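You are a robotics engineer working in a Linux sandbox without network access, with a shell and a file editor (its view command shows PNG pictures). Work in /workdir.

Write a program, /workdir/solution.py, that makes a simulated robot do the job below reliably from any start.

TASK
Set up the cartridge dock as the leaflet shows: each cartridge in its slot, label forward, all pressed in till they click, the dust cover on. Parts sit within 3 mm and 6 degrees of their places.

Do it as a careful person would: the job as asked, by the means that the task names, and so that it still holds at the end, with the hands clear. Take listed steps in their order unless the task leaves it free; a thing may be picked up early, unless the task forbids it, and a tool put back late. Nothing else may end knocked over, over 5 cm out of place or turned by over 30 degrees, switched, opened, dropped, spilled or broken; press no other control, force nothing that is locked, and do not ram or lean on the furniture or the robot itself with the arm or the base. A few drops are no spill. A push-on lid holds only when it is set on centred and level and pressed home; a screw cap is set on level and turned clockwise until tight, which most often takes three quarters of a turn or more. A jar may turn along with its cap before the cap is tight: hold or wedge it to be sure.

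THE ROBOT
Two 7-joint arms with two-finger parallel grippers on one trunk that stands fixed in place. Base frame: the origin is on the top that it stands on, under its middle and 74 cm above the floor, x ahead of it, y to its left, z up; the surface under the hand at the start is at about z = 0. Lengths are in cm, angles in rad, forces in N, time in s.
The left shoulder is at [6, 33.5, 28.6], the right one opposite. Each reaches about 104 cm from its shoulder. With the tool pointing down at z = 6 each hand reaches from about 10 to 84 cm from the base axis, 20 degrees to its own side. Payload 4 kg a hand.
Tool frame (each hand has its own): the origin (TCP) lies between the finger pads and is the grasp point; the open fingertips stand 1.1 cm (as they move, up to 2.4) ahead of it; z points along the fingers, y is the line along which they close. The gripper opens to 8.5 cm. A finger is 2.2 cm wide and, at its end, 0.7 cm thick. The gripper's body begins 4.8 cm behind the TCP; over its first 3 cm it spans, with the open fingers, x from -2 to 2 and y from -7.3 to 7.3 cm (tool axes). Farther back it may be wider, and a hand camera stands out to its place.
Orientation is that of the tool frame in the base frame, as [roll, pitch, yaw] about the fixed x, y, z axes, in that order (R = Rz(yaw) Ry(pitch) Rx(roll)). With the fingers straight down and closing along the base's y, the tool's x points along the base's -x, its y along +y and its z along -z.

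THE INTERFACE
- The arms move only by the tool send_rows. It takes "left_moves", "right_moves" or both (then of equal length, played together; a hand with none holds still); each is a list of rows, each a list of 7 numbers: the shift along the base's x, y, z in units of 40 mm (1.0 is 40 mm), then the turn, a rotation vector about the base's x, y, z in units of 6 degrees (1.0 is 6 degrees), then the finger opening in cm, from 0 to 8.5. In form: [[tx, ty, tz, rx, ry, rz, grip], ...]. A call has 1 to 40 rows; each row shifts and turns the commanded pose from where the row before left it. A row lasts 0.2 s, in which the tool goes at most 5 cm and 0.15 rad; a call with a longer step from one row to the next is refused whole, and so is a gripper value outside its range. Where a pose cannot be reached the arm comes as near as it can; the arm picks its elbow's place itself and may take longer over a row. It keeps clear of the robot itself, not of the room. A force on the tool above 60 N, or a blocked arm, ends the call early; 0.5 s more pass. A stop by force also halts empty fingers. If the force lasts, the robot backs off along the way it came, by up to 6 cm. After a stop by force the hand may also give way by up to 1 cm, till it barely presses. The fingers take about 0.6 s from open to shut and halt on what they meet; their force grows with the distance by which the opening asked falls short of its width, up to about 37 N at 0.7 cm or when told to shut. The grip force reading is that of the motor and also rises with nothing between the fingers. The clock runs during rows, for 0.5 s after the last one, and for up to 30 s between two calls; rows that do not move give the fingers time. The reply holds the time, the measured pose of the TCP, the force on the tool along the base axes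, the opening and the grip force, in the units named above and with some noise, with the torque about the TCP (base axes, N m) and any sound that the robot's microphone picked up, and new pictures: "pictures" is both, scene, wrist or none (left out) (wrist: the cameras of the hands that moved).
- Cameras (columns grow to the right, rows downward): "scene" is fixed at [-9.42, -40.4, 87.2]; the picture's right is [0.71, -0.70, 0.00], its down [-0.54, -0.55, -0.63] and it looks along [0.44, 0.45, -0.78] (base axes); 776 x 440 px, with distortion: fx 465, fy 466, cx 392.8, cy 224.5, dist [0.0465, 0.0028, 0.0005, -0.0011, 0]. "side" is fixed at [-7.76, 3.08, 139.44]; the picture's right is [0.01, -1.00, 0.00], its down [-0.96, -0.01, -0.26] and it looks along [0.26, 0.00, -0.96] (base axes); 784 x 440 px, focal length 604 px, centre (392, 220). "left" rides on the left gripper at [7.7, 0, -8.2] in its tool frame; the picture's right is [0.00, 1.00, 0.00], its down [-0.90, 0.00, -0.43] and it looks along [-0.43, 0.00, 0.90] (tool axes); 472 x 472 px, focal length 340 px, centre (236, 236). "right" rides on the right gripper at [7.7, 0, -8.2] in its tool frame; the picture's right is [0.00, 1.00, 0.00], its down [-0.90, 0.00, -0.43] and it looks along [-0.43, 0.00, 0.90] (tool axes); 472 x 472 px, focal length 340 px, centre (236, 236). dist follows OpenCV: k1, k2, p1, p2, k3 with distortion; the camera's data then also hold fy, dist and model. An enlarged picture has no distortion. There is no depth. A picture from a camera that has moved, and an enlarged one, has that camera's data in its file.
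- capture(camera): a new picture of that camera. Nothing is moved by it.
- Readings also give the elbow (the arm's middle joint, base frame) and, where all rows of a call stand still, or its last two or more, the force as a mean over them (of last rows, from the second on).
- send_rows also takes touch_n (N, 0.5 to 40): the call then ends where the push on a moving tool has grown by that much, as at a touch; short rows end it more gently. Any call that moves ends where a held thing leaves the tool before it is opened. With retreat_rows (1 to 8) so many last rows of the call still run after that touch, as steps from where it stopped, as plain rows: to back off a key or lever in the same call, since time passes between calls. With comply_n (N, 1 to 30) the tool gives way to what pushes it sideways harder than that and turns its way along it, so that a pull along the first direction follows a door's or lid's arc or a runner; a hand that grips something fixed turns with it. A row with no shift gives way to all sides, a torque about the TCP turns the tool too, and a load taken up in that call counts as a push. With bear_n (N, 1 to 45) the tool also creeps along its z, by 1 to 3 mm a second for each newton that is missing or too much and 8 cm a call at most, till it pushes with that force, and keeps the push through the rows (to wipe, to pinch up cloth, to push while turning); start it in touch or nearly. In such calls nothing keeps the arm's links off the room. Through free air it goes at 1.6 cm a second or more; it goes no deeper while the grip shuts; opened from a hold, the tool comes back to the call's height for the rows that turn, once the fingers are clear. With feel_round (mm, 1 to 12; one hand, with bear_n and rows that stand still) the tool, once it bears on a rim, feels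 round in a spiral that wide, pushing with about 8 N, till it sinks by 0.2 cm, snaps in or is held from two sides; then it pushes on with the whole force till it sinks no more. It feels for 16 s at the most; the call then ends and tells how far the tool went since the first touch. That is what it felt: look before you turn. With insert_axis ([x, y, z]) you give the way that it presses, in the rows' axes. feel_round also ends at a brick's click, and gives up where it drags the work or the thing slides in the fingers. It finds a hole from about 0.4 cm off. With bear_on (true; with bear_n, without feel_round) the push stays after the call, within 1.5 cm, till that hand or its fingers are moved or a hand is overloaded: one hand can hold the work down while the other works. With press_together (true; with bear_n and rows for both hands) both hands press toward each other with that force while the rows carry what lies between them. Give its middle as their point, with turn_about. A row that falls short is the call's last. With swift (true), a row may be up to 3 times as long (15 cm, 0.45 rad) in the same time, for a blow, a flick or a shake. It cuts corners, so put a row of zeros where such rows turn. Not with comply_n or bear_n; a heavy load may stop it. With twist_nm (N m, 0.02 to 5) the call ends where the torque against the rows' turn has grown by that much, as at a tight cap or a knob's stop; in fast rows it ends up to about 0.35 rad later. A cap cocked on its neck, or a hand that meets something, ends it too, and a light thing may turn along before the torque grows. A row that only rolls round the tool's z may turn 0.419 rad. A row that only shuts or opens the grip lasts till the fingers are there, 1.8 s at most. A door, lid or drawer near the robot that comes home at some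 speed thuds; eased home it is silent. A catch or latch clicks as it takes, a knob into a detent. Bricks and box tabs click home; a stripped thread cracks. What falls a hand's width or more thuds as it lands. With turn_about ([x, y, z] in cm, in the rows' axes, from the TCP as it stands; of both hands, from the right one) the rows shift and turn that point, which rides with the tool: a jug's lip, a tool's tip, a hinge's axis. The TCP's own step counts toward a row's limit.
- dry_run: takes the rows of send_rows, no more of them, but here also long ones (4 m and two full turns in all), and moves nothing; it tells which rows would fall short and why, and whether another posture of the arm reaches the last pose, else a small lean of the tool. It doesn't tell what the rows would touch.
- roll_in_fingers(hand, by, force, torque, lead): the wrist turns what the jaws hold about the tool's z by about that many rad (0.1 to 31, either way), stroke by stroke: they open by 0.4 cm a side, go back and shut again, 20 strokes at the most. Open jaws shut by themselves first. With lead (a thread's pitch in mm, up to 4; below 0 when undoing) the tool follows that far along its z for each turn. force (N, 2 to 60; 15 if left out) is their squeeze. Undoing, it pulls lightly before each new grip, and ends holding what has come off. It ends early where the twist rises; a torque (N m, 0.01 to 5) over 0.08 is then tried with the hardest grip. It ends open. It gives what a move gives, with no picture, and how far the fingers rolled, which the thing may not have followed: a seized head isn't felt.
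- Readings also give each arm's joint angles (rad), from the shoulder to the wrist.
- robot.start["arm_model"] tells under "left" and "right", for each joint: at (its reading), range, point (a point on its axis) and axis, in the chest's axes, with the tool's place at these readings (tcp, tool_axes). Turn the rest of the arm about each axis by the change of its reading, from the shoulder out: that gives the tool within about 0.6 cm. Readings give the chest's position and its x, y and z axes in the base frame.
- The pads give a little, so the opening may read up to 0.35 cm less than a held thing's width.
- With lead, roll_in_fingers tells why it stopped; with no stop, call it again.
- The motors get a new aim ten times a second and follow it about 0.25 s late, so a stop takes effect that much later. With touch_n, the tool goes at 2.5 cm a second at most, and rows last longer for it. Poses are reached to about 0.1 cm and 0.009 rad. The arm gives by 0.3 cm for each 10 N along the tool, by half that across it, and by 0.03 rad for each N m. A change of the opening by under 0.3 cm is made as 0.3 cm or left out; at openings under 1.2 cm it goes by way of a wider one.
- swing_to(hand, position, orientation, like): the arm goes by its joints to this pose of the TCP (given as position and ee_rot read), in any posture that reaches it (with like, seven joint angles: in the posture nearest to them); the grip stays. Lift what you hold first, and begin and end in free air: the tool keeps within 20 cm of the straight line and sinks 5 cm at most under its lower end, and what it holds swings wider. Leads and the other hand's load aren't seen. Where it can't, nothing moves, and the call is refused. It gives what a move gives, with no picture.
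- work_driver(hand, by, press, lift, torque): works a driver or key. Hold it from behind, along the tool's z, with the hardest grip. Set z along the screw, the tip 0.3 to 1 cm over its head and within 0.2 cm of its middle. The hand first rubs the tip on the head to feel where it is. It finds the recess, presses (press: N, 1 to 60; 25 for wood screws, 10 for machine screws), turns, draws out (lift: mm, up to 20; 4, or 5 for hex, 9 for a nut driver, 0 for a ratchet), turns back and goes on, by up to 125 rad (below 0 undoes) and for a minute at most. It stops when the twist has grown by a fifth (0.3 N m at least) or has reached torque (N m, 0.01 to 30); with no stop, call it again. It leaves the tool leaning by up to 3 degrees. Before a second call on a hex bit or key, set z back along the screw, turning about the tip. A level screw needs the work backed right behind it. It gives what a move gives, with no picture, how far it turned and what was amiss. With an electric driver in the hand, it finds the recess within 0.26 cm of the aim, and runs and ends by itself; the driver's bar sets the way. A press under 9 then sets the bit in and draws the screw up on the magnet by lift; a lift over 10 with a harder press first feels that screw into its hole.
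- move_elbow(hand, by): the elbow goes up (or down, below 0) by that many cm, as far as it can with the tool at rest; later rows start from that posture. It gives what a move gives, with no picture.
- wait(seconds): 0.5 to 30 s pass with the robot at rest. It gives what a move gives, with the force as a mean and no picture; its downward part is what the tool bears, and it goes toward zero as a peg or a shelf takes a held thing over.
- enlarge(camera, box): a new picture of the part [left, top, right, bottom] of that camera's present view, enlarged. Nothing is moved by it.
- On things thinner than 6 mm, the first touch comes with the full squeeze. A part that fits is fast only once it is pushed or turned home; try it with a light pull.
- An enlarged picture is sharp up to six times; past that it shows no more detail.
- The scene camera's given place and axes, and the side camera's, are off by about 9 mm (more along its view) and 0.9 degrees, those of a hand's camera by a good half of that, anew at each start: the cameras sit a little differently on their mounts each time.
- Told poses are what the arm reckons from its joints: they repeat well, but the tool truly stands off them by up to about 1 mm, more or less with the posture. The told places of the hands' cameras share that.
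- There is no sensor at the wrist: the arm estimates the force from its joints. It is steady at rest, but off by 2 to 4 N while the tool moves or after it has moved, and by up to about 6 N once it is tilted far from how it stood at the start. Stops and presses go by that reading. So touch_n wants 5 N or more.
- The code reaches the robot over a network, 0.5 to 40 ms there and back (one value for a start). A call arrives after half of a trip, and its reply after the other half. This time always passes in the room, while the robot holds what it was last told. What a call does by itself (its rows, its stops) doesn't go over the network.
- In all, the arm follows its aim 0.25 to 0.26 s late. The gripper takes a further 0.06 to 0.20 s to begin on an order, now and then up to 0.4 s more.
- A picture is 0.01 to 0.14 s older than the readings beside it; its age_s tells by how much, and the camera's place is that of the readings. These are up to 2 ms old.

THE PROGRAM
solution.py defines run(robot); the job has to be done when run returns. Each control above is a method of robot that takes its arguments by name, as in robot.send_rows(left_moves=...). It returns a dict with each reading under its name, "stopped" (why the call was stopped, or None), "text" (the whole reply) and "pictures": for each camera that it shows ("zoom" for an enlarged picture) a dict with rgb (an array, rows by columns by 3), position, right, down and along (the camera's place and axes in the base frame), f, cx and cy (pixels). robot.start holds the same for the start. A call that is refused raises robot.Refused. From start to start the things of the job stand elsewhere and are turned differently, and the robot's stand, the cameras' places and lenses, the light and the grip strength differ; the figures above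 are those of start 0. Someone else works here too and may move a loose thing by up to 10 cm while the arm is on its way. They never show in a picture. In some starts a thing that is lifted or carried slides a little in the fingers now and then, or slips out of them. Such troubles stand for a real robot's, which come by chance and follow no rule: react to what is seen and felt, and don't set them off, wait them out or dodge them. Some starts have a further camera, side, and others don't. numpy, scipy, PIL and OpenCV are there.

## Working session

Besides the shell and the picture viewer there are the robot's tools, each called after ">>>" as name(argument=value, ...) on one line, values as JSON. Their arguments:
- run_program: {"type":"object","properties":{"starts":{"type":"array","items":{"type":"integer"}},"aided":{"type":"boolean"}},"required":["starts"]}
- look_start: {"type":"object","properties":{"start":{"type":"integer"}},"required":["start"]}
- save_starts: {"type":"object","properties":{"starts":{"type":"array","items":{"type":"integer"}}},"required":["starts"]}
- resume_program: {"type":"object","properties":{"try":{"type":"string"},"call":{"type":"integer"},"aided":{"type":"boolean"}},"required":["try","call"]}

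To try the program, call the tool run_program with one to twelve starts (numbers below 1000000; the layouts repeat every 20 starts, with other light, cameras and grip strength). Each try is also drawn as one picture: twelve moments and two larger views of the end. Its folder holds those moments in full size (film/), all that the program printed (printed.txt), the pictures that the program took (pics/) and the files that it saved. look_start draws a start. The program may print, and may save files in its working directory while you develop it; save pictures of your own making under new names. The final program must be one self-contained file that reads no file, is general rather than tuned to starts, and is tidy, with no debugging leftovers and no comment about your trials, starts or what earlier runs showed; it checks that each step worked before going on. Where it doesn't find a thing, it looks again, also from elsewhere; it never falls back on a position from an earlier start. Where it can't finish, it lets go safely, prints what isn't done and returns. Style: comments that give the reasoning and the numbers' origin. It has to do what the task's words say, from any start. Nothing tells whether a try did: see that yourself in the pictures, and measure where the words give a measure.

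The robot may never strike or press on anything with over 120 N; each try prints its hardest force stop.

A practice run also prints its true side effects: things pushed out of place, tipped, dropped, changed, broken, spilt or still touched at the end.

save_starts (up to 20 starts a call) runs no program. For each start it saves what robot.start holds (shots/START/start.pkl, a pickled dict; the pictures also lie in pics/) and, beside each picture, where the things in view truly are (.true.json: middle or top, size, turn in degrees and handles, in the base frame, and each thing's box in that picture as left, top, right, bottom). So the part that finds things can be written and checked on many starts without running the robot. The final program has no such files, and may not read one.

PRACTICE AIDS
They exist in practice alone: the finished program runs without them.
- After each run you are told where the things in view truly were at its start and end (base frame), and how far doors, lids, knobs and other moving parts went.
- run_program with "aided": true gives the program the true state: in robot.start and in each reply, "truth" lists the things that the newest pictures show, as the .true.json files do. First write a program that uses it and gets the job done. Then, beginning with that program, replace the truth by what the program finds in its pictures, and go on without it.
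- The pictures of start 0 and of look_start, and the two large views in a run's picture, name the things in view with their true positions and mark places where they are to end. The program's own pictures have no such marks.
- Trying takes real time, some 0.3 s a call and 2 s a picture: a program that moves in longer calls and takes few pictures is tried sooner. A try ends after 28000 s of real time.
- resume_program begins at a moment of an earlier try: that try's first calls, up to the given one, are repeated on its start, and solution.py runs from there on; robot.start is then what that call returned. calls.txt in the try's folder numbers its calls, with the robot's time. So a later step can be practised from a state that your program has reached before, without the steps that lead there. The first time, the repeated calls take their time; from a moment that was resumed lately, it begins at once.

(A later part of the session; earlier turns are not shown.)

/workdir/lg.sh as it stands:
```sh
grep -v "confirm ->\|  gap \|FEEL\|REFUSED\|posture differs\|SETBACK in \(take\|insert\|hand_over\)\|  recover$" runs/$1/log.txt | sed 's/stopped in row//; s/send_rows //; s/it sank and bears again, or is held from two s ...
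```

>>> run_program(starts=[28,31,32,33,34,35,36,37,38,39], aided=true)

```text
start 28: the program ran to its end; ended at 930 s after 554 calls; force stops 0; side effects: none; picture: runs/016_start28/film.png
truly, at the start (base frame, cm): dust cover middle [40.0, 30.5, 4.3], turned -81.0 degrees; purple design cartridge middle [20.6, -10.1, 3.7], turned 150.0 degrees; yellow design cartridge middle [26.1, -19.5, 1.7], turned 173.0 degrees; green design cartridge middle [30.5, 23.0, 3.7], turned 0.0 degrees; red design cartridge middle [26.0, -2.5, 1.7], turned 176.0 degrees; blue design cartridge middle [20.3, 26.1, 1.7], turned 119.0 degrees; orange design cartridge middle [13.2, 0.9, 0.8], turned -175.0 degrees; link stick middle [22.0, 3.0, 3.2], turned -90.0 degrees; selector knob middle [21.8, -30.9, 1.4], turned 146.0 degrees; dock leaflet middle [59.5, 3.0, 13.3], turned -90.0 degrees; cartridge dock middle [36.0, 3.0, 3.2], turned -90.0 degrees; blue project board middle [32.5, 3.0, 1.0], turned -90.0 degrees
truly, at the end (base frame, cm): dust cover middle [36.0, 5.3, 7.7], turned -90.0 degrees; purple design cartridge middle [38.3, 10.8, 5.7], turned -90.0 degrees; yellow design cartridge middle [38.3, 5.4, 5.7], turned -90.0 degrees; green design cartridge middle [38.3, 0.0, 5.7], turned -90.0 degrees; red design cartridge middle [33.7, 10.8, 5.7], turned -90.0 degrees; blue design cartridge middle [33.7, 5.4, 5.7], turned -90.0 degrees; orange design cartridge middle [33.7, 0.0, 5.7], turned -90.0 degrees; link stick middle [39.0, -6.4, 5.2], turned -90.0 degrees; selector knob middle [33.2, -6.4, 5.3], turned -179.0 degrees
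undone [] setbacks [0, 0, 0, 0, 0, 0, 0, 0, 0] time 930 cpu 58

start 31: the program ran to its end; ended at 981 s after 598 calls; force stops 0; side effects: none; picture: runs/016_start31/film.png
truly, at the start (base frame, cm): dust cover middle [41.0, 30.5, 4.3], turned -90.0 degrees; purple design cartridge middle [17.9, 27.9, 1.7], turned -168.0 degrees; yellow design cartridge middle [28.1, -7.3, 1.7], turned -103.0 degrees; green design cartridge middle [31.4, 37.1, 1.7], turned 138.0 degrees; red design cartridge middle [15.5, -1.3, 1.5], turned -144.0 degrees; blue design cartridge middle [16.3, 5.8, 1.7], turned 86.0 degrees; orange design cartridge middle [20.3, -13.7, 1.7], turned -104.0 degrees; link stick middle [22.0, 8.0, 3.2], turned -90.0 degrees; selector knob middle [19.4, -20.7, 1.8], turned 25.0 degrees; dock leaflet middle [60.0, 20.5, 13.3], turned -90.0 degrees; cartridge dock middle [36.0, 8.0, 3.2], turned -90.0 degrees; blue project board middle [32.5, 8.0, 1.0], turned -90.0 degrees
truly, at the end (base frame, cm): dust cover middle [35.9, 10.5, 7.7], turned -90.0 degrees; purple design cartridge middle [38.3, 15.8, 5.7], turned -90.0 degrees; yellow design cartridge middle [38.3, 10.4, 5.7], turned -90.0 degrees; green design cartridge middle [38.3, 5.0, 5.7], turned -90.0 degrees; red design cartridge middle [33.7, 15.8, 5.7], turned -90.0 degrees; blue design cartridge middle [33.7, 10.4, 5.7], turned -90.0 degrees; orange design cartridge middle [33.7, 5.0, 5.7], turned -90.0 degrees; link stick middle [39.0, -1.4, 5.2], turned -90.0 degrees; selector knob middle [33.2, -1.4, 5.3], turned 59.0 degrees
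undone [] setbacks [1, 0, 0, 0, 0, 0, 0, 0, 0] time 981 cpu 52

start 32: the program ran to its end; ended at 1001 s after 622 calls; force stops 0; side effects: none; picture: runs/016_start32/film.png
truly, at the start (base frame, cm): dust cover middle [39.4, 31.9, 4.3], turned -88.0 degrees; purple design cartridge middle [23.0, 26.1, 1.7], turned 58.0 degrees; yellow design cartridge middle [30.9, -23.8, 1.7], turned -58.0 degrees; green design cartridge middle [30.0, 18.6, 1.7], turned 90.0 degrees; red design cartridge middle [26.7, -6.4, 1.7], turned -84.0 degrees; blue design cartridge middle [12.7, 23.9, 0.8], turned -87.0 degrees; orange design cartridge middle [15.4, -8.4, 1.4], turned 164.0 degrees; link stick middle [22.0, 3.0, 3.2], turned -90.0 degrees; selector knob middle [19.8, -24.6, 1.8], turned -132.0 degrees; dock leaflet middle [59.5, 3.0, 13.3], turned -90.0 degrees; cartridge dock middle [36.0, 3.0, 3.2], turned -90.0 degrees; blue project board middle [32.5, 3.0, 1.0], turned -90.0 degrees
truly, at the end (base frame, cm): dust cover middle [39.4, 31.9, 4.3], turned -88.0 degrees; purple design cartridge middle [38.3, 10.8, 5.7], turned -90.0 degrees; yellow design cartridge middle [38.3, 5.4, 5.7], turned -90.0 degrees; green design cartridge middle [38.3, 0.0, 5.7], turned -90.0 degrees; red design cartridge middle [33.7, 10.8, 5.7], turned -90.0 degrees; blue design cartridge middle [33.7, 5.4, 5.7], turned -90.0 degrees; orange design cartridge middle [33.7, 0.0, 5.7], turned -90.0 degrees; link stick middle [39.0, -6.4, 5.2], turned -90.0 degrees; selector knob middle [19.8, -24.6, 1.8], turned -132.0 degrees
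undone ['knob', 'dust cover'] setbacks [0, 0, 0, 0, 0, 0, 0, 13, 0] time 1001 cpu 49

start 33: the program ran to its end; ended at 1153 s after 687 calls; force stops 0; side effects: none; picture: runs/016_start33/film.png
truly, at the start (base frame, cm): dust cover middle [41.0, 25.5, 4.3], turned -90.0 degrees; purple design cartridge middle [13.8, -1.9, 1.1], turned 101.0 degrees; yellow design cartridge middle [27.6, -6.4, 1.7], turned -5.0 degrees; green design cartridge middle [31.2, 28.8, 1.7], turned -177.0 degrees; red design cartridge middle [25.2, 28.5, 1.7], turned 166.0 degrees; blue design cartridge middle [19.4, 0.2, 1.7], turned 35.0 degrees; orange design cartridge middle [25.0, -25.2, 1.7], turned -114.0 degrees; link stick middle [22.0, 3.0, 3.2], turned -90.0 degrees; selector knob middle [22.9, -33.5, 0.9], turned 68.0 degrees; dock leaflet middle [60.1, 4.7, 13.3], turned -91.0 degrees; cartridge dock middle [36.0, 3.0, 3.2], turned -90.0 degrees; blue project board middle [32.5, 3.0, 1.0], turned -90.0 degrees
truly, at the end (base frame, cm): dust cover middle [36.0, 5.4, 7.7], turned -90.0 degrees; purple design cartridge middle [38.2, 10.9, 5.7], turned -91.0 degrees; yellow design cartridge middle [38.2, 5.4, 5.8], turned -90.0 degrees; green design cartridge middle [38.3, 0.1, 5.7], turned -90.0 degrees; red design cartridge middle [33.6, 10.8, 5.7], turned -90.0 degrees; blue design cartridge middle [33.6, 5.4, 5.7], turned -90.0 degrees; orange design cartridge middle [33.7, 0.0, 5.7], turned -90.0 degrees; link stick middle [39.0, -6.3, 5.2], turned -90.0 degrees; selector knob middle [33.2, -6.4, 5.3], turned 54.0 degrees
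undone [] setbacks [1, 1, 0, 0, 0, 1, 0, 0, 1] time 1153 cpu 63

start 34: the program ran to its end; ended at 886 s after 551 calls; force stops 0; side effects: none; picture: runs/016_start34/film.png
truly, at the start (base frame, cm): dust cover middle [41.0, 30.5, 4.3], turned -90.0 degrees; purple design cartridge middle [16.8, 22.2, 1.7], turned -118.0 degrees; yellow design cartridge middle [34.5, -16.3, 1.7], turned -109.0 degrees; green design cartridge middle [28.3, 35.4, 1.7], turned 44.0 degrees; red design cartridge middle [21.8, 21.0, 3.7], turned 137.0 degrees; blue design cartridge middle [16.2, 10.2, 1.7], turned -122.0 degrees; orange design cartridge middle [24.0, -5.9, 3.7], turned -170.0 degrees; link stick middle [22.0, 8.0, 3.2], turned -90.0 degrees; selector knob middle [15.5, -29.4, 0.9], turned -111.0 degrees; cartridge dock middle [36.0, 8.0, 3.2], turned -90.0 degrees; dock leaflet middle [60.1, 5.3, 13.3], turned -90.0 degrees; blue project board middle [32.5, 8.0, 1.0], turned -90.0 degrees
truly, at the end (base frame, cm): dust cover middle [36.0, 10.5, 7.7], turned -90.0 degrees; purple design cartridge middle [38.3, 15.8, 5.7], turned -91.0 degrees; yellow design cartridge middle [38.3, 10.4, 5.7], turned -90.0 degrees; green design cartridge middle [38.2, 5.0, 5.7], turned -90.0 degrees; red design cartridge middle [33.7, 15.9, 5.7], turned -90.0 degrees; blue design cartridge middle [33.7, 10.5, 5.7], turned -90.0 degrees; orange design cartridge middle [33.6, 5.1, 5.7], turned -90.0 degrees; link stick middle [38.9, -1.4, 5.2], turned -90.0 degrees; selector knob middle [33.1, -1.3, 5.3], turned -95.0 degrees
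undone [] setbacks [0, 0, 0, 0, 0, 0, 0, 0, 0] time 886 cpu 55

start 35: the program ran to its end; ended at 1012 s after 631 calls; force stops 0; side effects: none; picture: runs/016_start35/film.png
truly, at the start (base frame, cm): dust cover middle [41.0, 25.5, 4.3], turned -90.0 degrees; purple design cartridge middle [17.5, -11.8, 1.7], turned 153.0 degrees; yellow design cartridge middle [31.0, -13.7, 3.7], turned 169.0 degrees; green design cartridge middle [31.2, 27.5, 1.7], turned -122.0 degrees; red design cartridge middle [16.8, 15.1, 1.7], turned 179.0 degrees; blue design cartridge middle [19.9, 25.7, 1.7], turned -46.0 degrees; orange design cartridge middle [25.4, -31.0, 1.4], turned -162.0 degrees; link stick middle [22.0, 3.0, 3.2], turned -90.0 degrees; selector knob middle [23.0, -24.5, 1.8], turned -90.0 degrees; dock leaflet middle [59.5, 3.0, 13.3], turned -90.0 degrees; cartridge dock middle [36.0, 3.0, 3.2], turned -90.0 degrees; blue project board middle [32.5, 3.0, 1.0], turned -90.0 degrees
truly, at the end (base frame, cm): dust cover middle [36.0, 5.3, 7.7], turned -90.0 degrees; purple design cartridge middle [38.3, 10.8, 5.7], turned -90.0 degrees; yellow design cartridge middle [38.3, 5.4, 5.7], turned -90.0 degrees; green design cartridge middle [38.3, 0.0, 5.7], turned -90.0 degrees; red design cartridge middle [33.7, 10.8, 5.7], turned -90.0 degrees; blue design cartridge middle [33.7, 5.4, 5.7], turned -90.0 degrees; orange design cartridge middle [33.7, 0.0, 5.7], turned -90.0 degrees; link stick middle [39.0, -6.4, 5.2], turned -90.0 degrees; selector knob middle [33.2, -6.4, 5.3], turned -73.0 degrees
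undone [] setbacks [0, 0, 1, 0, 0, 0, 0, 0, 0] time 1012 cpu 52

start 36: the program ran to its end; ended at 1026 s after 618 calls; force stops 0; side effects: none; picture: runs/016_start36/film.png
truly, at the start (base frame, cm): dust cover middle [41.4, 23.3, 4.3], turned -93.0 degrees; purple design cartridge middle [14.0, 16.5, 1.3], turned 149.0 degrees; yellow design cartridge middle [34.3, -31.3, 1.7], turned -126.0 degrees; green design cartridge middle [30.5, 28.1, 1.7], turned 105.0 degrees; red design cartridge middle [18.3, 13.3, 1.7], turned 3.0 degrees; blue design cartridge middle [15.3, 22.0, 1.5], turned -140.0 degrees; orange design cartridge middle [14.5, -21.7, 1.3], turned -65.0 degrees; link stick middle [22.0, -2.0, 3.2], turned -90.0 degrees; selector knob middle [21.6, -31.9, 1.8], turned -176.0 degrees; dock leaflet middle [59.5, -2.0, 13.3], turned -90.0 degrees; cartridge dock middle [36.0, -2.0, 3.2], turned -90.0 degrees; blue project board middle [32.5, -2.0, 1.0], turned -90.0 degrees
truly, at the end (base frame, cm): dust cover middle [35.9, 0.5, 7.7], turned -90.0 degrees; purple design cartridge middle [38.3, 5.8, 5.7], turned -89.0 degrees; yellow design cartridge middle [38.3, 0.4, 5.7], turned -89.0 degrees; green design cartridge middle [38.3, -5.0, 5.7], turned -90.0 degrees; red design cartridge middle [33.7, 5.8, 5.7], turned -90.0 degrees; blue design cartridge middle [33.7, 0.4, 5.7], turned -89.0 degrees; orange design cartridge middle [33.7, -5.0, 5.7], turned -90.0 degrees; link stick middle [39.0, -11.4, 5.2], turned -90.0 degrees; selector knob middle [33.2, -11.4, 5.3], turned 176.0 degrees
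undone [] setbacks [0, 0, 0, 0, 0, 0, 0, 0, 0] time 1026 cpu 55

start 37: the program ran to its end; ended at 996 s after 604 calls; force stops 0; side effects: none; picture: runs/016_start37/film.png
truly, at the start (base frame, cm): dust cover middle [39.9, 32.2, 4.3], turned 86.0 degrees; purple design cartridge middle [25.6, 4.2, 1.7], turned 108.0 degrees; yellow design cartridge middle [30.3, -19.2, 1.7], turned -70.0 degrees; green design cartridge middle [27.7, 24.2, 1.7], turned -121.0 degrees; red design cartridge middle [17.4, 20.8, 1.7], turned -35.0 degrees; blue design cartridge middle [25.5, 36.7, 1.7], turned 37.0 degrees; orange design cartridge middle [25.3, -5.2, 1.7], turned 168.0 degrees; link stick middle [22.0, 8.0, 3.2], turned -90.0 degrees; selector knob middle [15.5, -24.1, 1.4], turned 112.0 degrees; dock leaflet middle [59.5, 8.0, 13.3], turned -90.0 degrees; cartridge dock middle [36.0, 8.0, 3.2], turned -90.0 degrees; blue project board middle [32.5, 8.0, 1.0], turned -90.0 degrees
truly, at the end (base frame, cm): dust cover middle [36.0, 10.4, 7.7], turned 90.0 degrees; purple design cartridge middle [38.3, 15.8, 5.7], turned -90.0 degrees; yellow design cartridge middle [38.3, 10.5, 5.8], turned -90.0 degrees; green design cartridge middle [38.3, 5.0, 5.7], turned -89.0 degrees; red design cartridge middle [33.7, 15.8, 5.7], turned -90.0 degrees; blue design cartridge middle [33.7, 10.4, 5.7], turned -90.0 degrees; orange design cartridge middle [33.7, 5.0, 5.7], turned -90.0 degrees; link stick middle [39.0, -1.4, 5.2], turned -90.0 degrees; selector knob middle [33.2, -1.4, 5.3], turned 177.0 degrees
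undone [] setbacks [0, 0, 0, 0, 0, 1, 0, 0, 0] time 996 cpu 55

start 38: the program ran to its end; ended at 898 s after 563 calls; force stops 0; side effects: none; picture: runs/016_start38/film.png
truly, at the start (base frame, cm): dust cover middle [41.0, 30.5, 4.3], turned -90.0 degrees; purple design cartridge middle [14.4, -7.2, 1.2], turned -72.0 degrees; yellow design cartridge middle [35.8, -18.6, 1.7], turned -93.0 degrees; green design cartridge middle [26.9, 32.5, 1.7], turned 23.0 degrees; red design cartridge middle [19.3, 3.5, 1.7], turned -81.0 degrees; blue design cartridge middle [19.3, 33.3, 1.7], turned 77.0 degrees; orange design cartridge middle [24.8, -5.9, 1.7], turned -99.0 degrees; link stick middle [22.0, 8.0, 3.2], turned -90.0 degrees; selector knob middle [17.1, -23.0, 1.8], turned 89.0 degrees; dock leaflet middle [59.7, 10.4, 13.3], turned -90.0 degrees; cartridge dock middle [36.0, 8.0, 3.2], turned -90.0 degrees; blue project board middle [32.5, 8.0, 1.0], turned -90.0 degrees
truly, at the end (base frame, cm): dust cover middle [36.0, 10.3, 7.7], turned -90.0 degrees; purple design cartridge middle [38.3, 15.8, 5.7], turned -90.0 degrees; yellow design cartridge middle [38.3, 10.4, 5.7], turned -90.0 degrees; green design cartridge middle [38.3, 5.0, 5.7], turned -90.0 degrees; red design cartridge middle [33.7, 15.8, 5.7], turned -90.0 degrees; blue design cartridge middle [33.7, 10.4, 5.7], turned -90.0 degrees; orange design cartridge middle [33.7, 5.1, 5.8], turned -90.0 degrees; link stick middle [39.0, -1.4, 5.2], turned -90.0 degrees; selector knob middle [33.2, -1.4, 5.3], turned 129.0 degrees
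undone [] setbacks [0, 0, 0, 0, 0, 0, 0, 0, 0] time 898 cpu 41

start 39: the program ran to its end; ended at 1026 s after 606 calls; force stops 0; side effects: none; picture: runs/016_start39/film.png
truly, at the start (base frame, cm): dust cover middle [46.4, 39.2, 4.1], turned -93.0 degrees; purple design cartridge middle [17.5, -16.0, 1.7], turned -119.0 degrees; yellow design cartridge middle [33.1, -20.8, 1.7], turned -124.0 degrees; green design cartridge middle [30.8, 34.8, 1.7], turned -6.0 degrees; red design cartridge middle [18.0, 21.5, 1.7], turned 129.0 degrees; blue design cartridge middle [14.9, 27.4, 1.3], turned -178.0 degrees; orange design cartridge middle [19.9, 14.6, 3.7], turned -58.0 degrees; link stick middle [22.0, 8.0, 3.2], turned -90.0 degrees; selector knob middle [15.5, -25.1, 1.4], turned 34.0 degrees; cartridge dock middle [36.0, 8.0, 3.2], turned -90.0 degrees; blue project board middle [32.5, 8.0, 1.0], turned -90.0 degrees; dock leaflet middle [59.5, 8.0, 13.3], turned -90.0 degrees
truly, at the end (base frame, cm): dust cover middle [35.9, 10.3, 7.7], turned -90.0 degrees; purple design cartridge middle [38.3, 15.8, 5.7], turned -90.0 degrees; yellow design cartridge middle [38.3, 10.4, 5.7], turned -90.0 degrees; green design cartridge middle [38.3, 5.0, 5.7], turned -90.0 degrees; red design cartridge middle [33.7, 15.8, 5.7], turned -90.0 degrees; blue design cartridge middle [33.7, 10.4, 5.7], turned -90.0 degrees; orange design cartridge middle [33.7, 5.0, 5.7], turned -90.0 degrees; link stick middle [39.0, -1.4, 5.2], turned -90.0 degrees; selector knob middle [33.2, -1.4, 5.3], turned 13.0 degrees
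undone [] setbacks [0, 0, 0, 0, 0, 0, 0, 0, 0] time 1026 cpu 55
```

```bash
cd /workdir; ls; ls runs | tail -15; sh lg.sh 016_start32 | sed -n '/locate knob/,$p' | head -120
```

```text
c1.py
c2.py
c3.py
c4.py
c5.py
c6.py
c7.py
cal0.pkl
coll.py
d1.py
d2.py
d3.py
d4.py
d5.py
d6.py
d7.py
data.pkl
dbg.py
dev.py
drops.py
ed.py
ex.py
exp2.py
exp3.py
exp4.py
exphead.py
explib.py
fake.py
g1.py
g2.py
k.py
kd.py
lg.sh
lib0.py
m1.py
m2.py
m3.py
m4.py
meas.py
mg.py
mg2.py
mk.sh
mkscenes.py
model0.py
mont.py
pics
rp.py
runs
shots
solution.py
src
start0
sw.py
sw2.py
t1.py
t2.py
t3.py
t4.py
t5.py
t6.py
t7.py
tmp
tv.sh
015_start25
015_start26
015_start27
015_start29
015_start30
016_start28
016_start31
016_start32
016_start33
016_start34
016_start35
016_start36
016_start37
016_start38
016_start39
 481  809.6 c  38  locate knob
 495  835.2 c  39  locate -> true [19.8, -24.6, 1.8] t0 err [0.05, -0.03, -0.08] t0.4 y0.0
Setback: there is no room for the fingers round the knob.
 496  837.5 c  39  locate knob
 505  847.8 c  40  locate -> true [19.8, -24.6, 1.8] t0 err [0.02, -0.05, -0.04] t0.5 y0.0
Setback: there is no room for the fingers round the knob.
 506  850.0 c  40  locate knob
 515  861.6 c  41  locate -> true [19.8, -24.6, 1.8] t0 err [0.02, -0.03, -0.0] t0.5 y0.0
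Setback: there is no room for the fingers round the knob.
 516  863.8 c  41  locate knob
 525  875.4 c  41  locate -> true [19.8, -24.6, 1.8] t0 err [0.02, -0.04, -0.05] t0.3 y0.0
Setback: there is no room for the fingers round the knob.
 526  877.5 c  42  locate knob
 536  888.9 c  42  locate -> true [19.8, -24.6, 1.8] t0 err [0.0, -0.04, -0.04] t0.7 y0.0
Setback: there is no room for the fingers round the knob.
 537  891.1 c  42  locate knob
 546  902.0 c  43  locate -> true [19.8, -24.6, 1.8] t0 err [0.02, -0.04, -0.03] t0.4 y0.0
Setback: there is no room for the fingers round the knob.
 547  904.1 c  43  locate knob
 557  915.5 c  44  locate -> true [19.8, -24.6, 1.8] t0 err [0.02, -0.02, -0.03] t0.5 y0.0
Setback: there is no room for the fingers round the knob.
 558  917.7 c  44  locate knob
 567  928.4 c  45  locate -> true [19.8, -24.6, 1.8] t0 err [0.02, -0.02, -0.01] t0.5 y0.0
Setback: there is no room for the fingers round the knob.
 568  930.5 c  45  locate knob
 578  941.9 c  45  locate -> true [19.8, -24.6, 1.8] t0 err [0.02, -0.02, -0.01] t0.6 y0.0
Setback: there is no room for the fingers round the knob.
 579  944.2 c  46  locate knob
 588  954.8 c  46  locate -> true [19.8, -24.6, 1.8] t0 err [0.01, -0.04, -0.03] t0.3 y0.0
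Setback: there is no room for the fingers round the knob.
 589  956.9 c  46  locate knob
 599  968.3 c  47  locate -> true [19.8, -24.6, 1.8] t0 err [0.02, -0.02, -0.02] t0.6 y0.0
Setback: there is no room for the fingers round the knob.
 600  970.4 c  47  locate knob
 609  981.3 c  48  locate -> true [19.8, -24.6, 1.8] t0 err [0.01, -0.02, -0.01] t0.4 y0.0
Setback: there is no room for the fingers round the knob.
 610  983.4 c  48  locate knob
 620  994.8 c  48  locate -> true [19.8, -24.6, 1.8] t0 err [0.02, -0.03, -0.03] t0.3 y0.0
Setback: there is no room for the fingers round the knob.
 621  997.0 c  49  finish
```

```bash
cd /workdir; wc -l src/*; cat mk.sh lg.sh dbg.py
```

```text
    10 src/00_head.py
    65 src/10_geom.py
    80 src/20_kin.py
    74 src/30_body.py
   281 src/40_arms.py
   173 src/45_things.py
   131 src/50_views.py
   148 src/55_fit.py
   274 src/60_scene.py
   204 src/70_looks.py
   192 src/80_plans.py
   250 src/90_work.py
  1882 total
cat src/*.py > k.py; cat src/*.py dbg.py > solution.py; cp solution.py kd.py; python -c "import kd"
grep -v "confirm ->\|  gap \|FEEL\|REFUSED\|posture differs\|SETBACK in \(take\|insert\|hand_over\)\|  recover$" runs/$1/log.txt | sed 's/stopped in row//; s/send_rows //; s/it sank and bears again, or is held from two sides; the comm[a-z ]*/sank/; s/the force on the tool changed by as much as was asked[a-z; ]*/touch/; s/ cartridge//g' | cut -c1-${2:-200}


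# ---- development only
import pickle, time, traceback
class Tape:
    def __init__(s, robot):
        s.r, s.Refused, s.start, s.fh = robot, robot.Refused, robot.start, open('tape.pkl', 'wb'); s.put(dict(robot.start, pictures={}))
    def put(s, x): pickle.dump(x, s.fh); s.fh.flush()
    def __getattr__(s, name):
        def f(**k):
            try: o = getattr(s.r, name)(**k)
            except s.Refused as e:
                s.put((name, k, str(e))); raise
            c = dict(o); c['pictures'] = {n: dict(p, rgb=cv2.imencode('.png', p['rgb'])[1]) for n, p in (o.get('pictures') or {}).items()}
            s.put((name, k, c)); return o
        return f
def tkey(p): return {'knob': 'selector knob', 'dock': 'cartridge dock'}.get(p.name, p.name.replace(' cartridge', ' design cartridge') if p.name.endswith(' cartridge') else p.name)
class Dbg(Worker):
    out = None
    def __init__(s, robot):
        s.truth, s.n, s.t, s.depth_, s.f, s.cpu = {}, 0, 0, 0, s.out or open('log.txt', 'w'), time.process_time(); s.maxf = 0
        super().__init__(robot)
    def log(s, *a): print(f'{s.n:4d} {s.t:6.1f} c{time.process_time()-s.cpu:4.0f}', '  ' * s.depth_, *a, file=s.f, flush=True)
    def err(s, p):
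        t = s.truth.get(tkey(p))
        if p.pose is None: return 'none'
        if not t or t['n'] < s.n - 1: return f'at {apply(p.pose, getattr(p, "middle", np.zeros(3))).round(1).tolist()}'
        if p.name == 'dock': return f"err {np.round(p.pose[:2, 3] - t['centre'][:2], 2).tolist()} yaw {np.degrees(np.arctan2(p.pose[1,0], p.pose[0,0])):.1f}/{t['yaw']}"
        yaw = (np.degrees(np.arctan2(p.pose[1, 1], p.pose[0, 1])) - t['yaw'] + 90) % 180 - 90
        return f"true {t['centre']} t{t.get('tilt',0)} err {np.round(apply(p.pose, p.middle) - t['centre'], 2).tolist()} t{angle_between(p.pose[:3, 2], Z) - t.get('tilt',0):.1f} y{0 if p.name == 'knob' else yaw:.1f}"
    def call(s, c, **k):
        try: o = super().call(c, **k)
        except Refusal as e:
            s.n += 1; s.log('REFUSED', str(e)[:160]); raise
        s.n += 1; s.t = o.get('time_s', s.t)
        tr = o.get('truth') or []
        for t in tr['things'] if isinstance(tr, dict) else tr: s.truth[t['name']] = dict(t, n=s.n)
        heard = [l for l in o['text'].splitlines() if l.startswith('heard')]
        a = s.left if 'left_moves' in k or k.get('hand') == 'left' else s.right
        if o.get('stopped') or heard: s.log('!!', 'touch' if 'as much as was asked' in str(o.get('stopped')) else 'sank' if 'it sank' in str(o.get('stopped')) else str(o.get('stopped'))[:120], *heard, a.force.round(0).tolist(), a.gap, f'proud {(a.held.pose - s.scene.dock.pose @ a.held.goals[0])[2, 3]:.2f}' if a.held else '')
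        if 'feel_round' in k: s.log('FEEL', [l for l in o['text'].splitlines() if 'first touch' in l])
        if c == 'swing_to':
            a = s.left if k['hand'] == 'left' else s.right
            if np.abs(a.q - k['like']).max() > 0.15: s.log('posture differs', (a.q - k['like']).round(2))
        return o
def _wrap(name):
    def f(s, *a, **k):
        d = [x.name for x in a if hasattr(x, 'name')]
        part = next((x for x in a if isinstance(x, Part)), None) or next((x.held for x in a if isinstance(x, Arm)), None)
        if name == 'take': d.append(f'w{a[2].width:.1f} play{a[3]} tilt{tilt_of(a[1].pose @ a[4]):.0f} area{a[2].contact(a[4][None])[0][0]:.2f}')
        quiet = name in ('look_at_grip', 'confirm', 'measure_grip', 'let_go')
        g0 = a[0].grip if name == 'measure_grip' else None; e0 = s.err(part) if g0 is not None else ''
        if not quiet: s.log(name, *d)
        s.depth_ += 1
        try: r = getattr(Worker, name)(s, *a, **k)
        except Setback as e:
            s.log('SETBACK in', name, str(e)[:200], s.err(part) if part else ''); raise
        finally: s.depth_ -= 1
        if name in ('locate', 'confirm'): s.log(name, '->', s.err(part))
        if name == 'take': s.log('   gap', a[0].gap, 'force', a[0].force.round(1))
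        if name == 'measure_grip': s.log(name, '-> slid', np.round(apart(np.linalg.inv(g0), np.linalg.inv(a[0].grip)), 2), 'same' if g0 is a[0].grip else '', e0, '=>', s.err(part).split('err')[-1])
        if name == 'let_go' and part: s.log(name, 'off dock', np.min([apart(part.pose, s.scene.dock.pose @ g) for g in part.goals], axis=0).round(2))
        if name == 'get_bearings': s.log('dock', s.err(s.scene.dock), [a.offset.round(2).tolist() for a in s.arms], len(s.scene.holders), 'unfound', [p.name for p in s.scene.parts if p.pose is None], 'leaflet', s.scene.leaflet.pose is not None)
        return r
    setattr(Dbg, name, f)
for _n in 'get_bearings locate take hand_over set_down insert press check_dock confirm measure_grip look_at_grip let_go refind_dock recover survey finish'.split(): _wrap(_n)
_run, _Worker = run, Worker
def run(robot):
    tape = Tape(robot); w = Dbg(tape)
    try:
        try:
            with contextlib.redirect_stdout(w.f): w.work()
        finally: w.finish()
        print('undone', [p.name for p in w.scene.parts if p.seat is None], 'setbacks', [p.setbacks for p in w.scene.parts], 'time', round(w.t), 'cpu', round(time.process_time() - w.cpu))
    except Exception:
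        print(traceback.format_exc()[-1200:])
```

```bash
cd /workdir; cat src/80_plans.py
```

```text
# ----------------------------------------------------------------------------- choosing grips
# Costs are in the unit of Mover.effort: about one for each radian that the arm has to swing.
STANDOFF = 8.0      # straight ways in and out are this long; that clears the seated cartridges
PLAY = 1.2          # the fingers open this much wider than a part; half of it where there is no more room
HANDOVER, SET_DOWN = 3.0, 12.0      # what these detours cost


def backed(T, distance):
    """The tool pose T, drawn back along its fingers."""
    return T @ shift(-distance * Z)


def hand_sweep(tools, width, play):
    """The hand's balls on its way in to each of these poses, and closed there."""
    stages = [(width + play, back) for back in (0, 1.5, 4, STANDOFF)] + [(width, 0)]
    return np.concatenate([place_balls(backed(tools, back), hand_balls(round(opening, 1))) for opening, back in stages], axis=-2)


def hand_gap(tools, width, play, boxes):
    """The least gap between that sweep and the boxes; the fingertips alone rule most poses out."""
    gap = gap_to_boxes(place_balls(tools, hand_balls(round(width + play, 1))[[0, 5, FINGER_BALLS, FINGER_BALLS + 5]]), boxes)
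    gap[gap > 0] = gap_to_boxes(hand_sweep(tools[gap > 0], width, play), boxes)
    return gap


def tilt_of(tools):
    return np.degrees(np.arccos(np.clip(-tools[..., 2, 2], -1, 1)))


class Planner(Looker):
    """Chooses by which grips, and with which arms, a part gets from where it is to where it belongs."""

    def resting(self, arm):
        return arm.body(self.rest_posture(arm), 8.5)

    def seating_cost(self, part, pinch, grips, goal):
        """What it costs to press the part home by each of these grips; endless where the hand has no room."""
        goal = self.scene.dock.pose @ goal
        tools, (share, middle) = goal @ grips, pinch.contact(grips)
        cost = tilt_of(tools) / 7.5 + 3 * (1 - share) + 2 * np.linalg.norm(middle[:, :2], axis=1)
        fair = (tilt_of(tools) < 50) & (share > 0.25)
        boxes = self.scene.near(goal[:3, 3], 16, (part,)) + part.boxes(goal)[1:]
        gap = hand_gap(tools[fair], pinch.width, PLAY, boxes)
        cost[fair] += np.where(gap > 0.15, 5 * np.maximum(0.5 - gap, 0), np.inf)
        cost[~fair] = np.inf
        return cost

    def plan_seating(self, arm, part, pinch, grip, start=None):
        """The best way to the dock with this grip: (cost, goal, posture over the goal) or None."""
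        plans = []
        for goal in part.goals:
            cost = self.seating_cost(part, pinch, grip[None], goal)[0]
            tool = self.scene.dock.pose @ goal @ grip
            way = np.isfinite(cost) and self.reach_in(arm, tool, STANDOFF * Z, pinch.width, self.resting(arm.other), start)
            if way:
                plans.append((cost + 0.4 * way[2], goal, way[0]))
        return min(plans, key=lambda plan: plan[0], default=None)

    def seating_grips(self, part):
        """The grips that are good for pressing the part home, the best first: (cost, pinch, grip)."""
        grips = []
        for pinch in part.pinches:
            upright = pinch.grips[tilt_of(pinch.grips) < 35]
            costs = self.seating_cost(part, pinch, upright, part.goals[0])
            grips += [(cost, pinch, grip) for cost, grip in zip(costs, upright) if np.isfinite(cost)]
        return sorted(grips, key=lambda entry: entry[0])

    @staticmethod
    def second_grips(pinch, grip, wanted):
        """Those of the wanted grips that the other hand can take while this grip holds the part."""
        giver, found = hand_sweep(grip, pinch.width, PLAY), []
        count = len(hand_balls(0))
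        holding = np.vstack([giver[:count], giver[-count:]])
        for cost, second, other in wanted:
            if len(found) >= 6 and cost > min(found)[0]:
                break
            if angle_between(grip[:3, 2], other[:3, 2]) > 70:
                taker = hand_sweep(other, second.width, PLAY)
                gap = min(gap_to_balls(taker[:count], holding), 9)
                if gap > 0.25:
                    gap = min(gap_to_balls(taker, holding), gap_to_balls(giver, taker[-count:]))
                if gap > 0.25:
                    found.append((cost + 4 * max(0.8 - gap, 0), len(found), second, other))
        return [(cost, second, other) for cost, _, second, other in sorted(found)]

    def pick_grips(self, part, without):
        """The grips for which there is room round the part, the best first: (cost, pinch, play, grip)."""
        ground = [TABLE, *self.scene.board.boxes(), *part.boxes()[1:]]
        around = self.scene.near(part.pose[:3, 3], 16, (part, self.scene.board, *without))
        found = []
        for pinch in part.pinches:
            grips = pinch.grips[tilt_of(part.pose @ pinch.grips) < 62]
            grips = grips[hand_gap(part.pose @ grips, pinch.width + 0.4 * (len(part.solids) > 1), PLAY, ground) > 0.17]
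            share, middle = pinch.contact(grips)
            base = (pinch.cost + 4 * (1 - share) + 0.5 * np.linalg.norm(middle - part.middle, axis=1)
                    + tilt_of(part.pose @ grips) / 20)
            for play in (PLAY, PLAY / 2):
                gap = hand_gap(part.pose @ grips, pinch.width, play, around)
                cost = base + 5 * np.maximum(0.6 - gap, 0) + 1.5 * (play < PLAY)
                # After a setback the choice is shaken up, so that the same grip is not tried over and over.
                cost += self.random.uniform(0, 0.5 * part.setbacks, len(cost))
                found += [(cost[i], pinch, play, grips[i]) for i in np.flatnonzero(gap > 0.1)]
        return sorted(found, key=lambda entry: entry[0])

    def plan_pick(self, part, without=(), aside=False):
        """The best way to take a part, counting what follows: (cost, arm, pinch, play, grip, posture) or None."""
        wanted, plans, tried = [] if aside else self.seating_grips(part), [], {}
        for cost, pinch, play, grip in self.pick_grips(part, without):
            if plans and cost + 2 > min(plan[0] for plan in plans):
                break
            # Grips that differ only in where the pads lie are reached alike, so the best three will do.
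            kind = (id(pinch), grip[:3, :3].round(2).tobytes())
            ways = tried.setdefault(kind, [0, {}])
            ways[0] += 1
            if ways[0] > 3:
                continue
            tool = part.pose @ grip
            for arm in self.arms:
                if arm not in ways[1]:
                    ways[1][arm] = self.reach_in(arm, tool, -STANDOFF * tool[:3, 2], pinch.width + play, self.resting(arm.other))
            if not any(ways[1].values()):
                continue
            second = self.second_grips(pinch, grip, wanted)
            detour = 0 if aside else HANDOVER + 1 + second[0][0] if second else SET_DOWN
            for arm, way in ways[1].items():
                if way:
                    direct = None if aside else self.plan_seating(arm, part, pinch, grip, way[0])
                    plans.append((cost + 0.5 * way[2] + min(detour, direct[0] if direct else np.inf), arm, pinch, play, grip))
        return min(plans, key=lambda plan: plan[0], default=None)

    def free_places(self, part, xs, ys):
        """Places on the board or the bare table, with the room round each, the roomiest first."""
        places = np.array([(x, y, 0) for x in xs for y in ys], float)
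        off = np.array([self.scene.off_board(place) for place in places])
        places[:, 2] = np.where(off < 0, BOARD_TOP, 0)
        room = gap_to_boxes(np.pad(places + Z, ((0, 0), (0, 1)))[:, None], self.scene.boxes((part, self.scene.board)) + ROOM)
        room = np.minimum(room, np.abs(off) + 1)
        return [(places[i], room[i]) for i in np.argsort(-room)]

    def plan_handover(self, giver):
        """Where and how the hands meet: (cost, pinch, grip, the giver's posture) or None."""
        part, taker, plans = giver.held, giver.other, []
        # They meet low and beside the dock, so that a part that slips out falls on to open ground.
        places = [place + 15 * Z for place, _ in self.free_places(part, (32, 38), range(-20, 21, 4))[:1]]
        places.append(np.array([35, 0, 21]))
        seconds = self.second_grips(giver.pinch, giver.grip, self.seating_grips(part))
        for (cost, pinch, grip), place in itertools.product(seconds[:6], places):
            onward = self.plan_seating(taker, part, pinch, grip, self.rest_posture(taker))
            if not onward or (plans and cost + place[2] / 3 > min(plan[0] for plan in plans) - 4):
                continue
            # The hands slant down towards each other, each from its own side.
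            a, b = giver.grip[:3, 2], grip[:3, 2]
            opposed = angle_between(a, b) > 150
            between = frame(a - b, grip[:3, 0] if opposed else -a - b)
            for yaw, lean in itertools.product((0, -30, 30, -60, 60), range(0, 360, 45) if opposed else (0, -30, 30)):
                T = shift(place) @ turn(Z, yaw + 90 + 90 * giver.side) @ turn(Y, lean) @ np.linalg.inv(between)
                giving, taking = T @ giver.grip, T @ grip
                if min(hand_gap(np.array([giving, taking]), 4, 0, self.obstacles(giver))) < 1.5:
                    continue
                first = self.reach_in(giver, giving, -STANDOFF * giving[:3, 2], giver.gap, self.resting(taker))
                second = first and self.reach_in(taker, taking, -STANDOFF * taking[:3, 2], pinch.width + PLAY,
                                                 giver.behind_fingers(first[1]), self.rest_posture(taker))
                if second:
                    swings = first[2] + second[2] + np.abs(second[1] - onward[2]).max()
                    plans.append((cost + place[2] / 3 + 0.5 * swings, pinch, grip, first[1]))
        return min(plans, key=lambda plan: plan[0], default=None)

    def plan_set_down(self, arm, away_from=None):
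        """A free place and a steady attitude for the held part: (its pose, the posture over it) or None."""
        part = arm.held
        size = np.linalg.norm(part.vertices[:, :2], axis=1).max()
        # A centimetre of room for the next grip is worth 10 cm of way from the middle of this arm's ground.
        options = sorted(self.free_places(part, range(16, 50, 2), range(-48, 49, 2)),
                         key=lambda option: np.linalg.norm(option[0] - (34, 20 * arm.side, 0)) - 10 * min(option[1], size + 4))
        places = [] if away_from is None else [away_from]
        for place, room in options:
            if room > size + 1 and len(places) < 6 and all(np.linalg.norm(place - other) > 10 for other in places):
                places.append(place)
        places = places if away_from is None else places[1:]
        # The lower its middle, the steadier it lies; upright is worth 1.5 cm, since that may spare a handover.
        faces = [np.eye(4), turn(X, 180), turn(X, 90), turn(X, -90), turn(Y, 90), turn(Y, -90)]
        faces.sort(key=lambda face: (face[2, :3] @ part.middle - part.lowest(face)) - 1.5 * face[2, 2])
        for face, place in itertools.product(faces, places):
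            poses = np.array([shift(place - part.lowest(face) * Z) @ turn(Z, yaw) @ face for yaw in range(0, 360, 30)])
            boxes = [TABLE, *self.scene.near(place, 20, (part,))]
            poses = poses[(hand_gap(poses @ arm.grip, arm.pinch.width, PLAY, boxes) > 0.05) & (tilt_of(poses @ arm.grip) < 80)]
            ways = [(T, self.reach_in(arm, T @ arm.grip, STANDOFF * Z, arm.gap, self.resting(arm.other))) for T in poses]
            if ways := [(way[2], T, way[0]) for T, way in ways if way]:
                return min(ways, key=lambda way: way[0])[1:]
        return None
```

```bash
cd /workdir; cat src/90_work.py
```

```text
# ----------------------------------------------------------------------------- doing the job
TOUCH = 8       # N; the force reading is off by up to 4 N while the tool moves
PRESS = 25      # N; the latches take at less, and the fingers hold more
TRIES = 12      # setbacks allowed for each part


def clicked(reply):
    return any(line.startswith("heard") and ("snap" in line or "click" in line) for line in reply["text"].splitlines())


class Worker(Planner):
    """Brings the parts home one by one. Each step is chosen from the present state, so any step can be redone."""

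    def hold(self, arm, part, pinch, grip):
        if part.arm:
            part.arm.held = None
        part.arm, arm.held, arm.pinch, arm.grip = arm, part, pinch, grip

    def let_go(self, arm):
        """Opens the fingers and backs out along them."""
        if arm.held:
            arm.held.arm, arm.held = None, None
        arm.way_out = backed(arm.tool, STANDOFF)
        self.fingers(arm, arm.pinch.width + PLAY)
        self.back_out(arm)

    def back_out(self, arm):
        if arm.way_out is not None:
            goal, arm.way_out = arm.way_out, None
            self.rows(arm, goal, step=1.5)

    def take(self, arm, part, pinch, play, grip, other=None):
        """Goes in to a part, on the table or in the other hand, and closes the fingers on it."""
        tool = part.pose @ grip
        way = self.reach_in(arm, tool, -STANDOFF * tool[:3, 2], pinch.width + play, other, margin=0.5)
        if not way:
            raise Setback(f"the {arm.name} hand cannot reach the {part.name}")
        self.swing(arm, way[0])
        self.fingers(arm, pinch.width + play)
        arm.way_out = arm.tool
        for distance in (3.5, 3):
            view = self.snap(arm)
            if part.arm is None:
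                self.confirm(part, view)
            elif part.shows_to == "other":
                self.measure_grip(part.arm, view, edge_on=True)
            # The table's height is known better than the part's, so the fingertips are kept off it.
            fingers = place_balls(part.pose @ grip, hand_balls(round(pinch.width, 1)))
            lift = shift(max(0.2 - gap_to_boxes(fingers, [TABLE, *self.scene.board.boxes()]), 0) * Z)
            tool = lift @ part.pose @ grip
            self.line(arm, backed(tool, distance), step=1.0, touch_n=TOUCH)
        self.line(arm, tool, step=0.5, touch_n=TOUCH)
        # The pads centre and square the part, so only the depth that was reached counts.
        grip = np.linalg.solve(part.pose, backed(tool, (tool - arm.tool)[:3, 3] @ tool[:3, 2]))
        self.rows(arm, opening=0, still=3)
        if abs(arm.gap - pinch.width) > 0.35:
            gap = arm.gap
            self.fingers(arm, pinch.width + play)
            raise Setback(f"the fingers closed to {gap:.1f} cm instead of {pinch.width:.1f} cm")
        self.hold(arm, part, pinch, grip)

    def pick(self, part, plan):
        _, arm, pinch, play, grip = plan
        self.rest(arm.other)
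        self.take(arm, part, pinch, play, grip)
        part.taken_at = part.setbacks
        arm.way_out = shift(STANDOFF * Z) @ arm.tool
        for goal in part.goals:
            # What already stands in its place is pressed again, not pulled: it may be latched after all.
            off = np.linalg.solve(self.scene.dock.pose @ goal, part.pose)
            if np.linalg.norm(off[:2, 3]) < 0.5 and off[2, 3] < part.travel + 0.3 and apart(off, np.eye(4))[1] < 12:
                return self.press(arm, goal, again=True)
        if self.rows(arm, shift(2.5 * Z) @ arm.tool, step=0.5, touch_n=2 * TOUCH)["stopped"]:
            self.let_go(arm)
            raise Setback(f"the {part.name} did not come up")
        self.line(arm, arm.way_out, step=1.5)
        arm.way_out = None

    def fetch(self, part):
        """Picks a part up, or else the loose neighbour that is in the fingers' way, and sets that aside."""
        self.locate(part)
        for other in self.scene.loose():
            if other.pose is None and other.hint is not None:
                with contextlib.suppress(Setback):
                    self.locate(other)
        if part.pose is None:
            return
        plan = self.plan_pick(part)
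        if plan:
            return self.pick(part, plan)
        others = [other for other in self.scene.loose() if other is not part and other.pose is not None]
        for other in sorted(others, key=lambda other: gap_to_boxes(np.append(part.pose[:3, 3], 0)[None], other.boxes()))[:3]:
            if self.plan_pick(part, without=(other,)):
                self.locate(other)
                if plan := self.plan_pick(other, aside=True):
                    self.pick(other, plan)
                    return self.set_down(other.arm, part.hint if part.pose is None else part.pose[:3, 3])
        raise Setback(f"there is no room for the fingers round the {part.name}")

    def hand_over(self, giver, plan):
        (_, pinch, grip, q), part, taker = plan, giver.held, giver.other
        self.rest(taker)
        self.swing(giver, q)
        self.take(taker, part, pinch, PLAY, grip, giver.behind_fingers(giver.q))
        taker.way_out = None
        self.let_go(giver)
        self.rest(giver)

    def set_down(self, arm, away_from=None):
        plan = self.plan_set_down(arm, away_from)
        if not plan:
            raise Setback(f"there is no place to set the {arm.held.name} down")
        self.rest(arm.other)
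        self.swing(arm, plan[1])
        arm.way_out, tool = arm.tool, plan[0] @ arm.grip
        self.line(arm, shift(3 * Z) @ tool, step=1.0, touch_n=TOUCH)
        self.rows(arm, shift(-0.1 * Z) @ tool, step=0.3, touch_n=6)
        self.let_go(arm)

    def insert(self, arm, plan):
        (_, goal, q), part = plan, arm.held
        self.rest(arm.other)
        self.swing(arm, q)
        if part.shows_to == "other":
            self.look_at_grip(arm)
        view = self.snap(arm)
        if part.shows_to == "own":
            self.measure_grip(arm, view)
        if not self.scene.follow_dock([view]):
            planned = self.scene.dock.pose
            self.refind_dock()
            if apart(planned, self.scene.dock.pose)[0] > 0.5:
                return
            self.rest(arm.other)
            self.swing(arm, q)
        if not np.isfinite(self.seating_cost(part, arm.pinch, arm.grip[None], goal)[0]):
            return
        tool = self.scene.dock.pose @ goal @ arm.grip
        arm.way_out = shift(STANDOFF * Z) @ tool
        self.line(arm, arm.way_out)
        self.line(arm, shift((part.travel + 1.5) * Z) @ tool, step=1.0, touch_n=TOUCH)
        self.line(arm, shift((part.travel + 0.4) * Z) @ tool, step=0.4, touch_n=TOUCH)
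        self.press(arm, goal)

    def press(self, arm, goal, again=False):
        """Presses the part home, and lets go only if it went home. A part that is pressed again may not click again."""
        part = arm.held

        def proud():
            return (part.pose - self.scene.dock.pose @ goal)[2, 3]

        def sink(beyond_home, step, force):
            return self.rows(arm, shift(-(proud() + beyond_home) * Z) @ arm.tool, step=step, touch_n=force)

        # Only what stops at the mouth feels round for it; a part that is in already would drag the dock about.
        replies = [sink(0.4, 0.2, TOUCH)]
        if proud() > max(part.travel - 0.4, part.travel / 2):
            replies.append(self.rows(arm, still=2, bear_n=PRESS, feel_round=min(4 + 2 * part.misses, 8), insert_axis=[0, 0, -1]))
        # The arm gives by 0.75 cm under the press, and the part may have slid in the fingers.
        if proud() < part.travel - 0.15 and not any(map(clicked, replies)):
            replies.append(sink(1.3, 0.15, PRESS if part.clicks else 2 * TOUCH))
        if not any(map(clicked, replies)) and (proud() > 0.25 or (part.clicks and not again)):
            part.misses += 1
            raise Setback(f"the {part.name} did not go home")
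        part.seat = goal
        self.let_go(arm)
        self.scene.move_dock(self.scene.dock.pose)

    def check_dock(self):
        """Looks the dock over; a part that is not in its place counts as loose again."""
        views = self.inspect(self.scene.dock.pose[:3, 3] + 3 * Z, 26)
        if not self.scene.follow_dock(views):
            self.refind_dock()
            views = self.inspect(self.scene.dock.pose[:3, 3] + 3 * Z, 26)
        seated = [part for part in self.scene.parts if part.seat is not None]
        covered = self.scene.parts[-1] in seated
        for part in seated[-1:] if covered else seated:
            T = fit(part, part.pose, views, (0.6, 0.4, 0.3, 0.2, 0.15), self.scene.blockers(part, part.pose))
            # A plug that is out of its latch stands 0.9 cm proud; a cover with one side on the rim, 0.25 cm.
            if apart(T, part.pose)[0] > (0.65 if part.clicks else 0.22) or self.scene.missing(part, views):
                part.seat, part.pose = None, T
                raise Setback(f"the {part.name} is not in its place")

    def step(self, part):
        """Does the next thing that this part needs."""
        for arm in self.arms:
            if arm.held and arm.held is not part:
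                return self.set_down(arm)
        arm = part.arm
        if arm is None:
            if part is self.scene.parts[-1]:
                self.check_dock()
            return self.fetch(part)
        # After two setbacks the grip is suspect, and the part is taken afresh.
        if part.setbacks >= part.taken_at + 2:
            return self.set_down(arm)
        direct = self.plan_seating(arm, part, arm.pinch, arm.grip)
        if not direct or direct[0] > HANDOVER + 3:
            if meeting := self.plan_handover(arm):
                return self.hand_over(arm, meeting)
        return self.insert(arm, direct) if direct else self.set_down(arm)

    def recover(self):
        """Takes stock after a setback and brings both hands into free air."""
        self.call("wait", seconds=1.0)
        for arm in self.arms:
            self.back_out(arm)

    def attempt(self, action, *arguments):
        """Runs a step; tells whether it went through."""
        try:
            action(*arguments)
            return True
        except Setback as setback:
            print(f"Setback: {setback}.")
            with contextlib.suppress(Setback):
                self.recover()
            return False

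    def work(self):
        if not any(self.attempt(self.get_bearings) for _ in range(3)):
            return
        for _ in range(150):
            part = next((part for part in self.scene.parts if part.seat is None), None)
            if part is None:
                if self.attempt(self.check_dock):
                    return
            elif not self.attempt(self.step, part):
                part.setbacks += 1
                if part.setbacks > TRIES:
                    return

    def finish(self):
        """Leaves nothing in the hands and both hands clear."""
        for arm in self.arms:
            if arm.held:
                any(self.attempt(self.set_down, arm) or not arm.held for _ in range(2))
            self.attempt(self.rest, arm)


def run(robot):
    worker = Worker(robot)
    try:
        worker.work()
    finally:
        worker.finish()
    undone = [part.name for part in worker.scene.parts if part.seat is None]
    print("Not done: " + ", ".join(undone) + "." if undone else "The dock is set up.")
```

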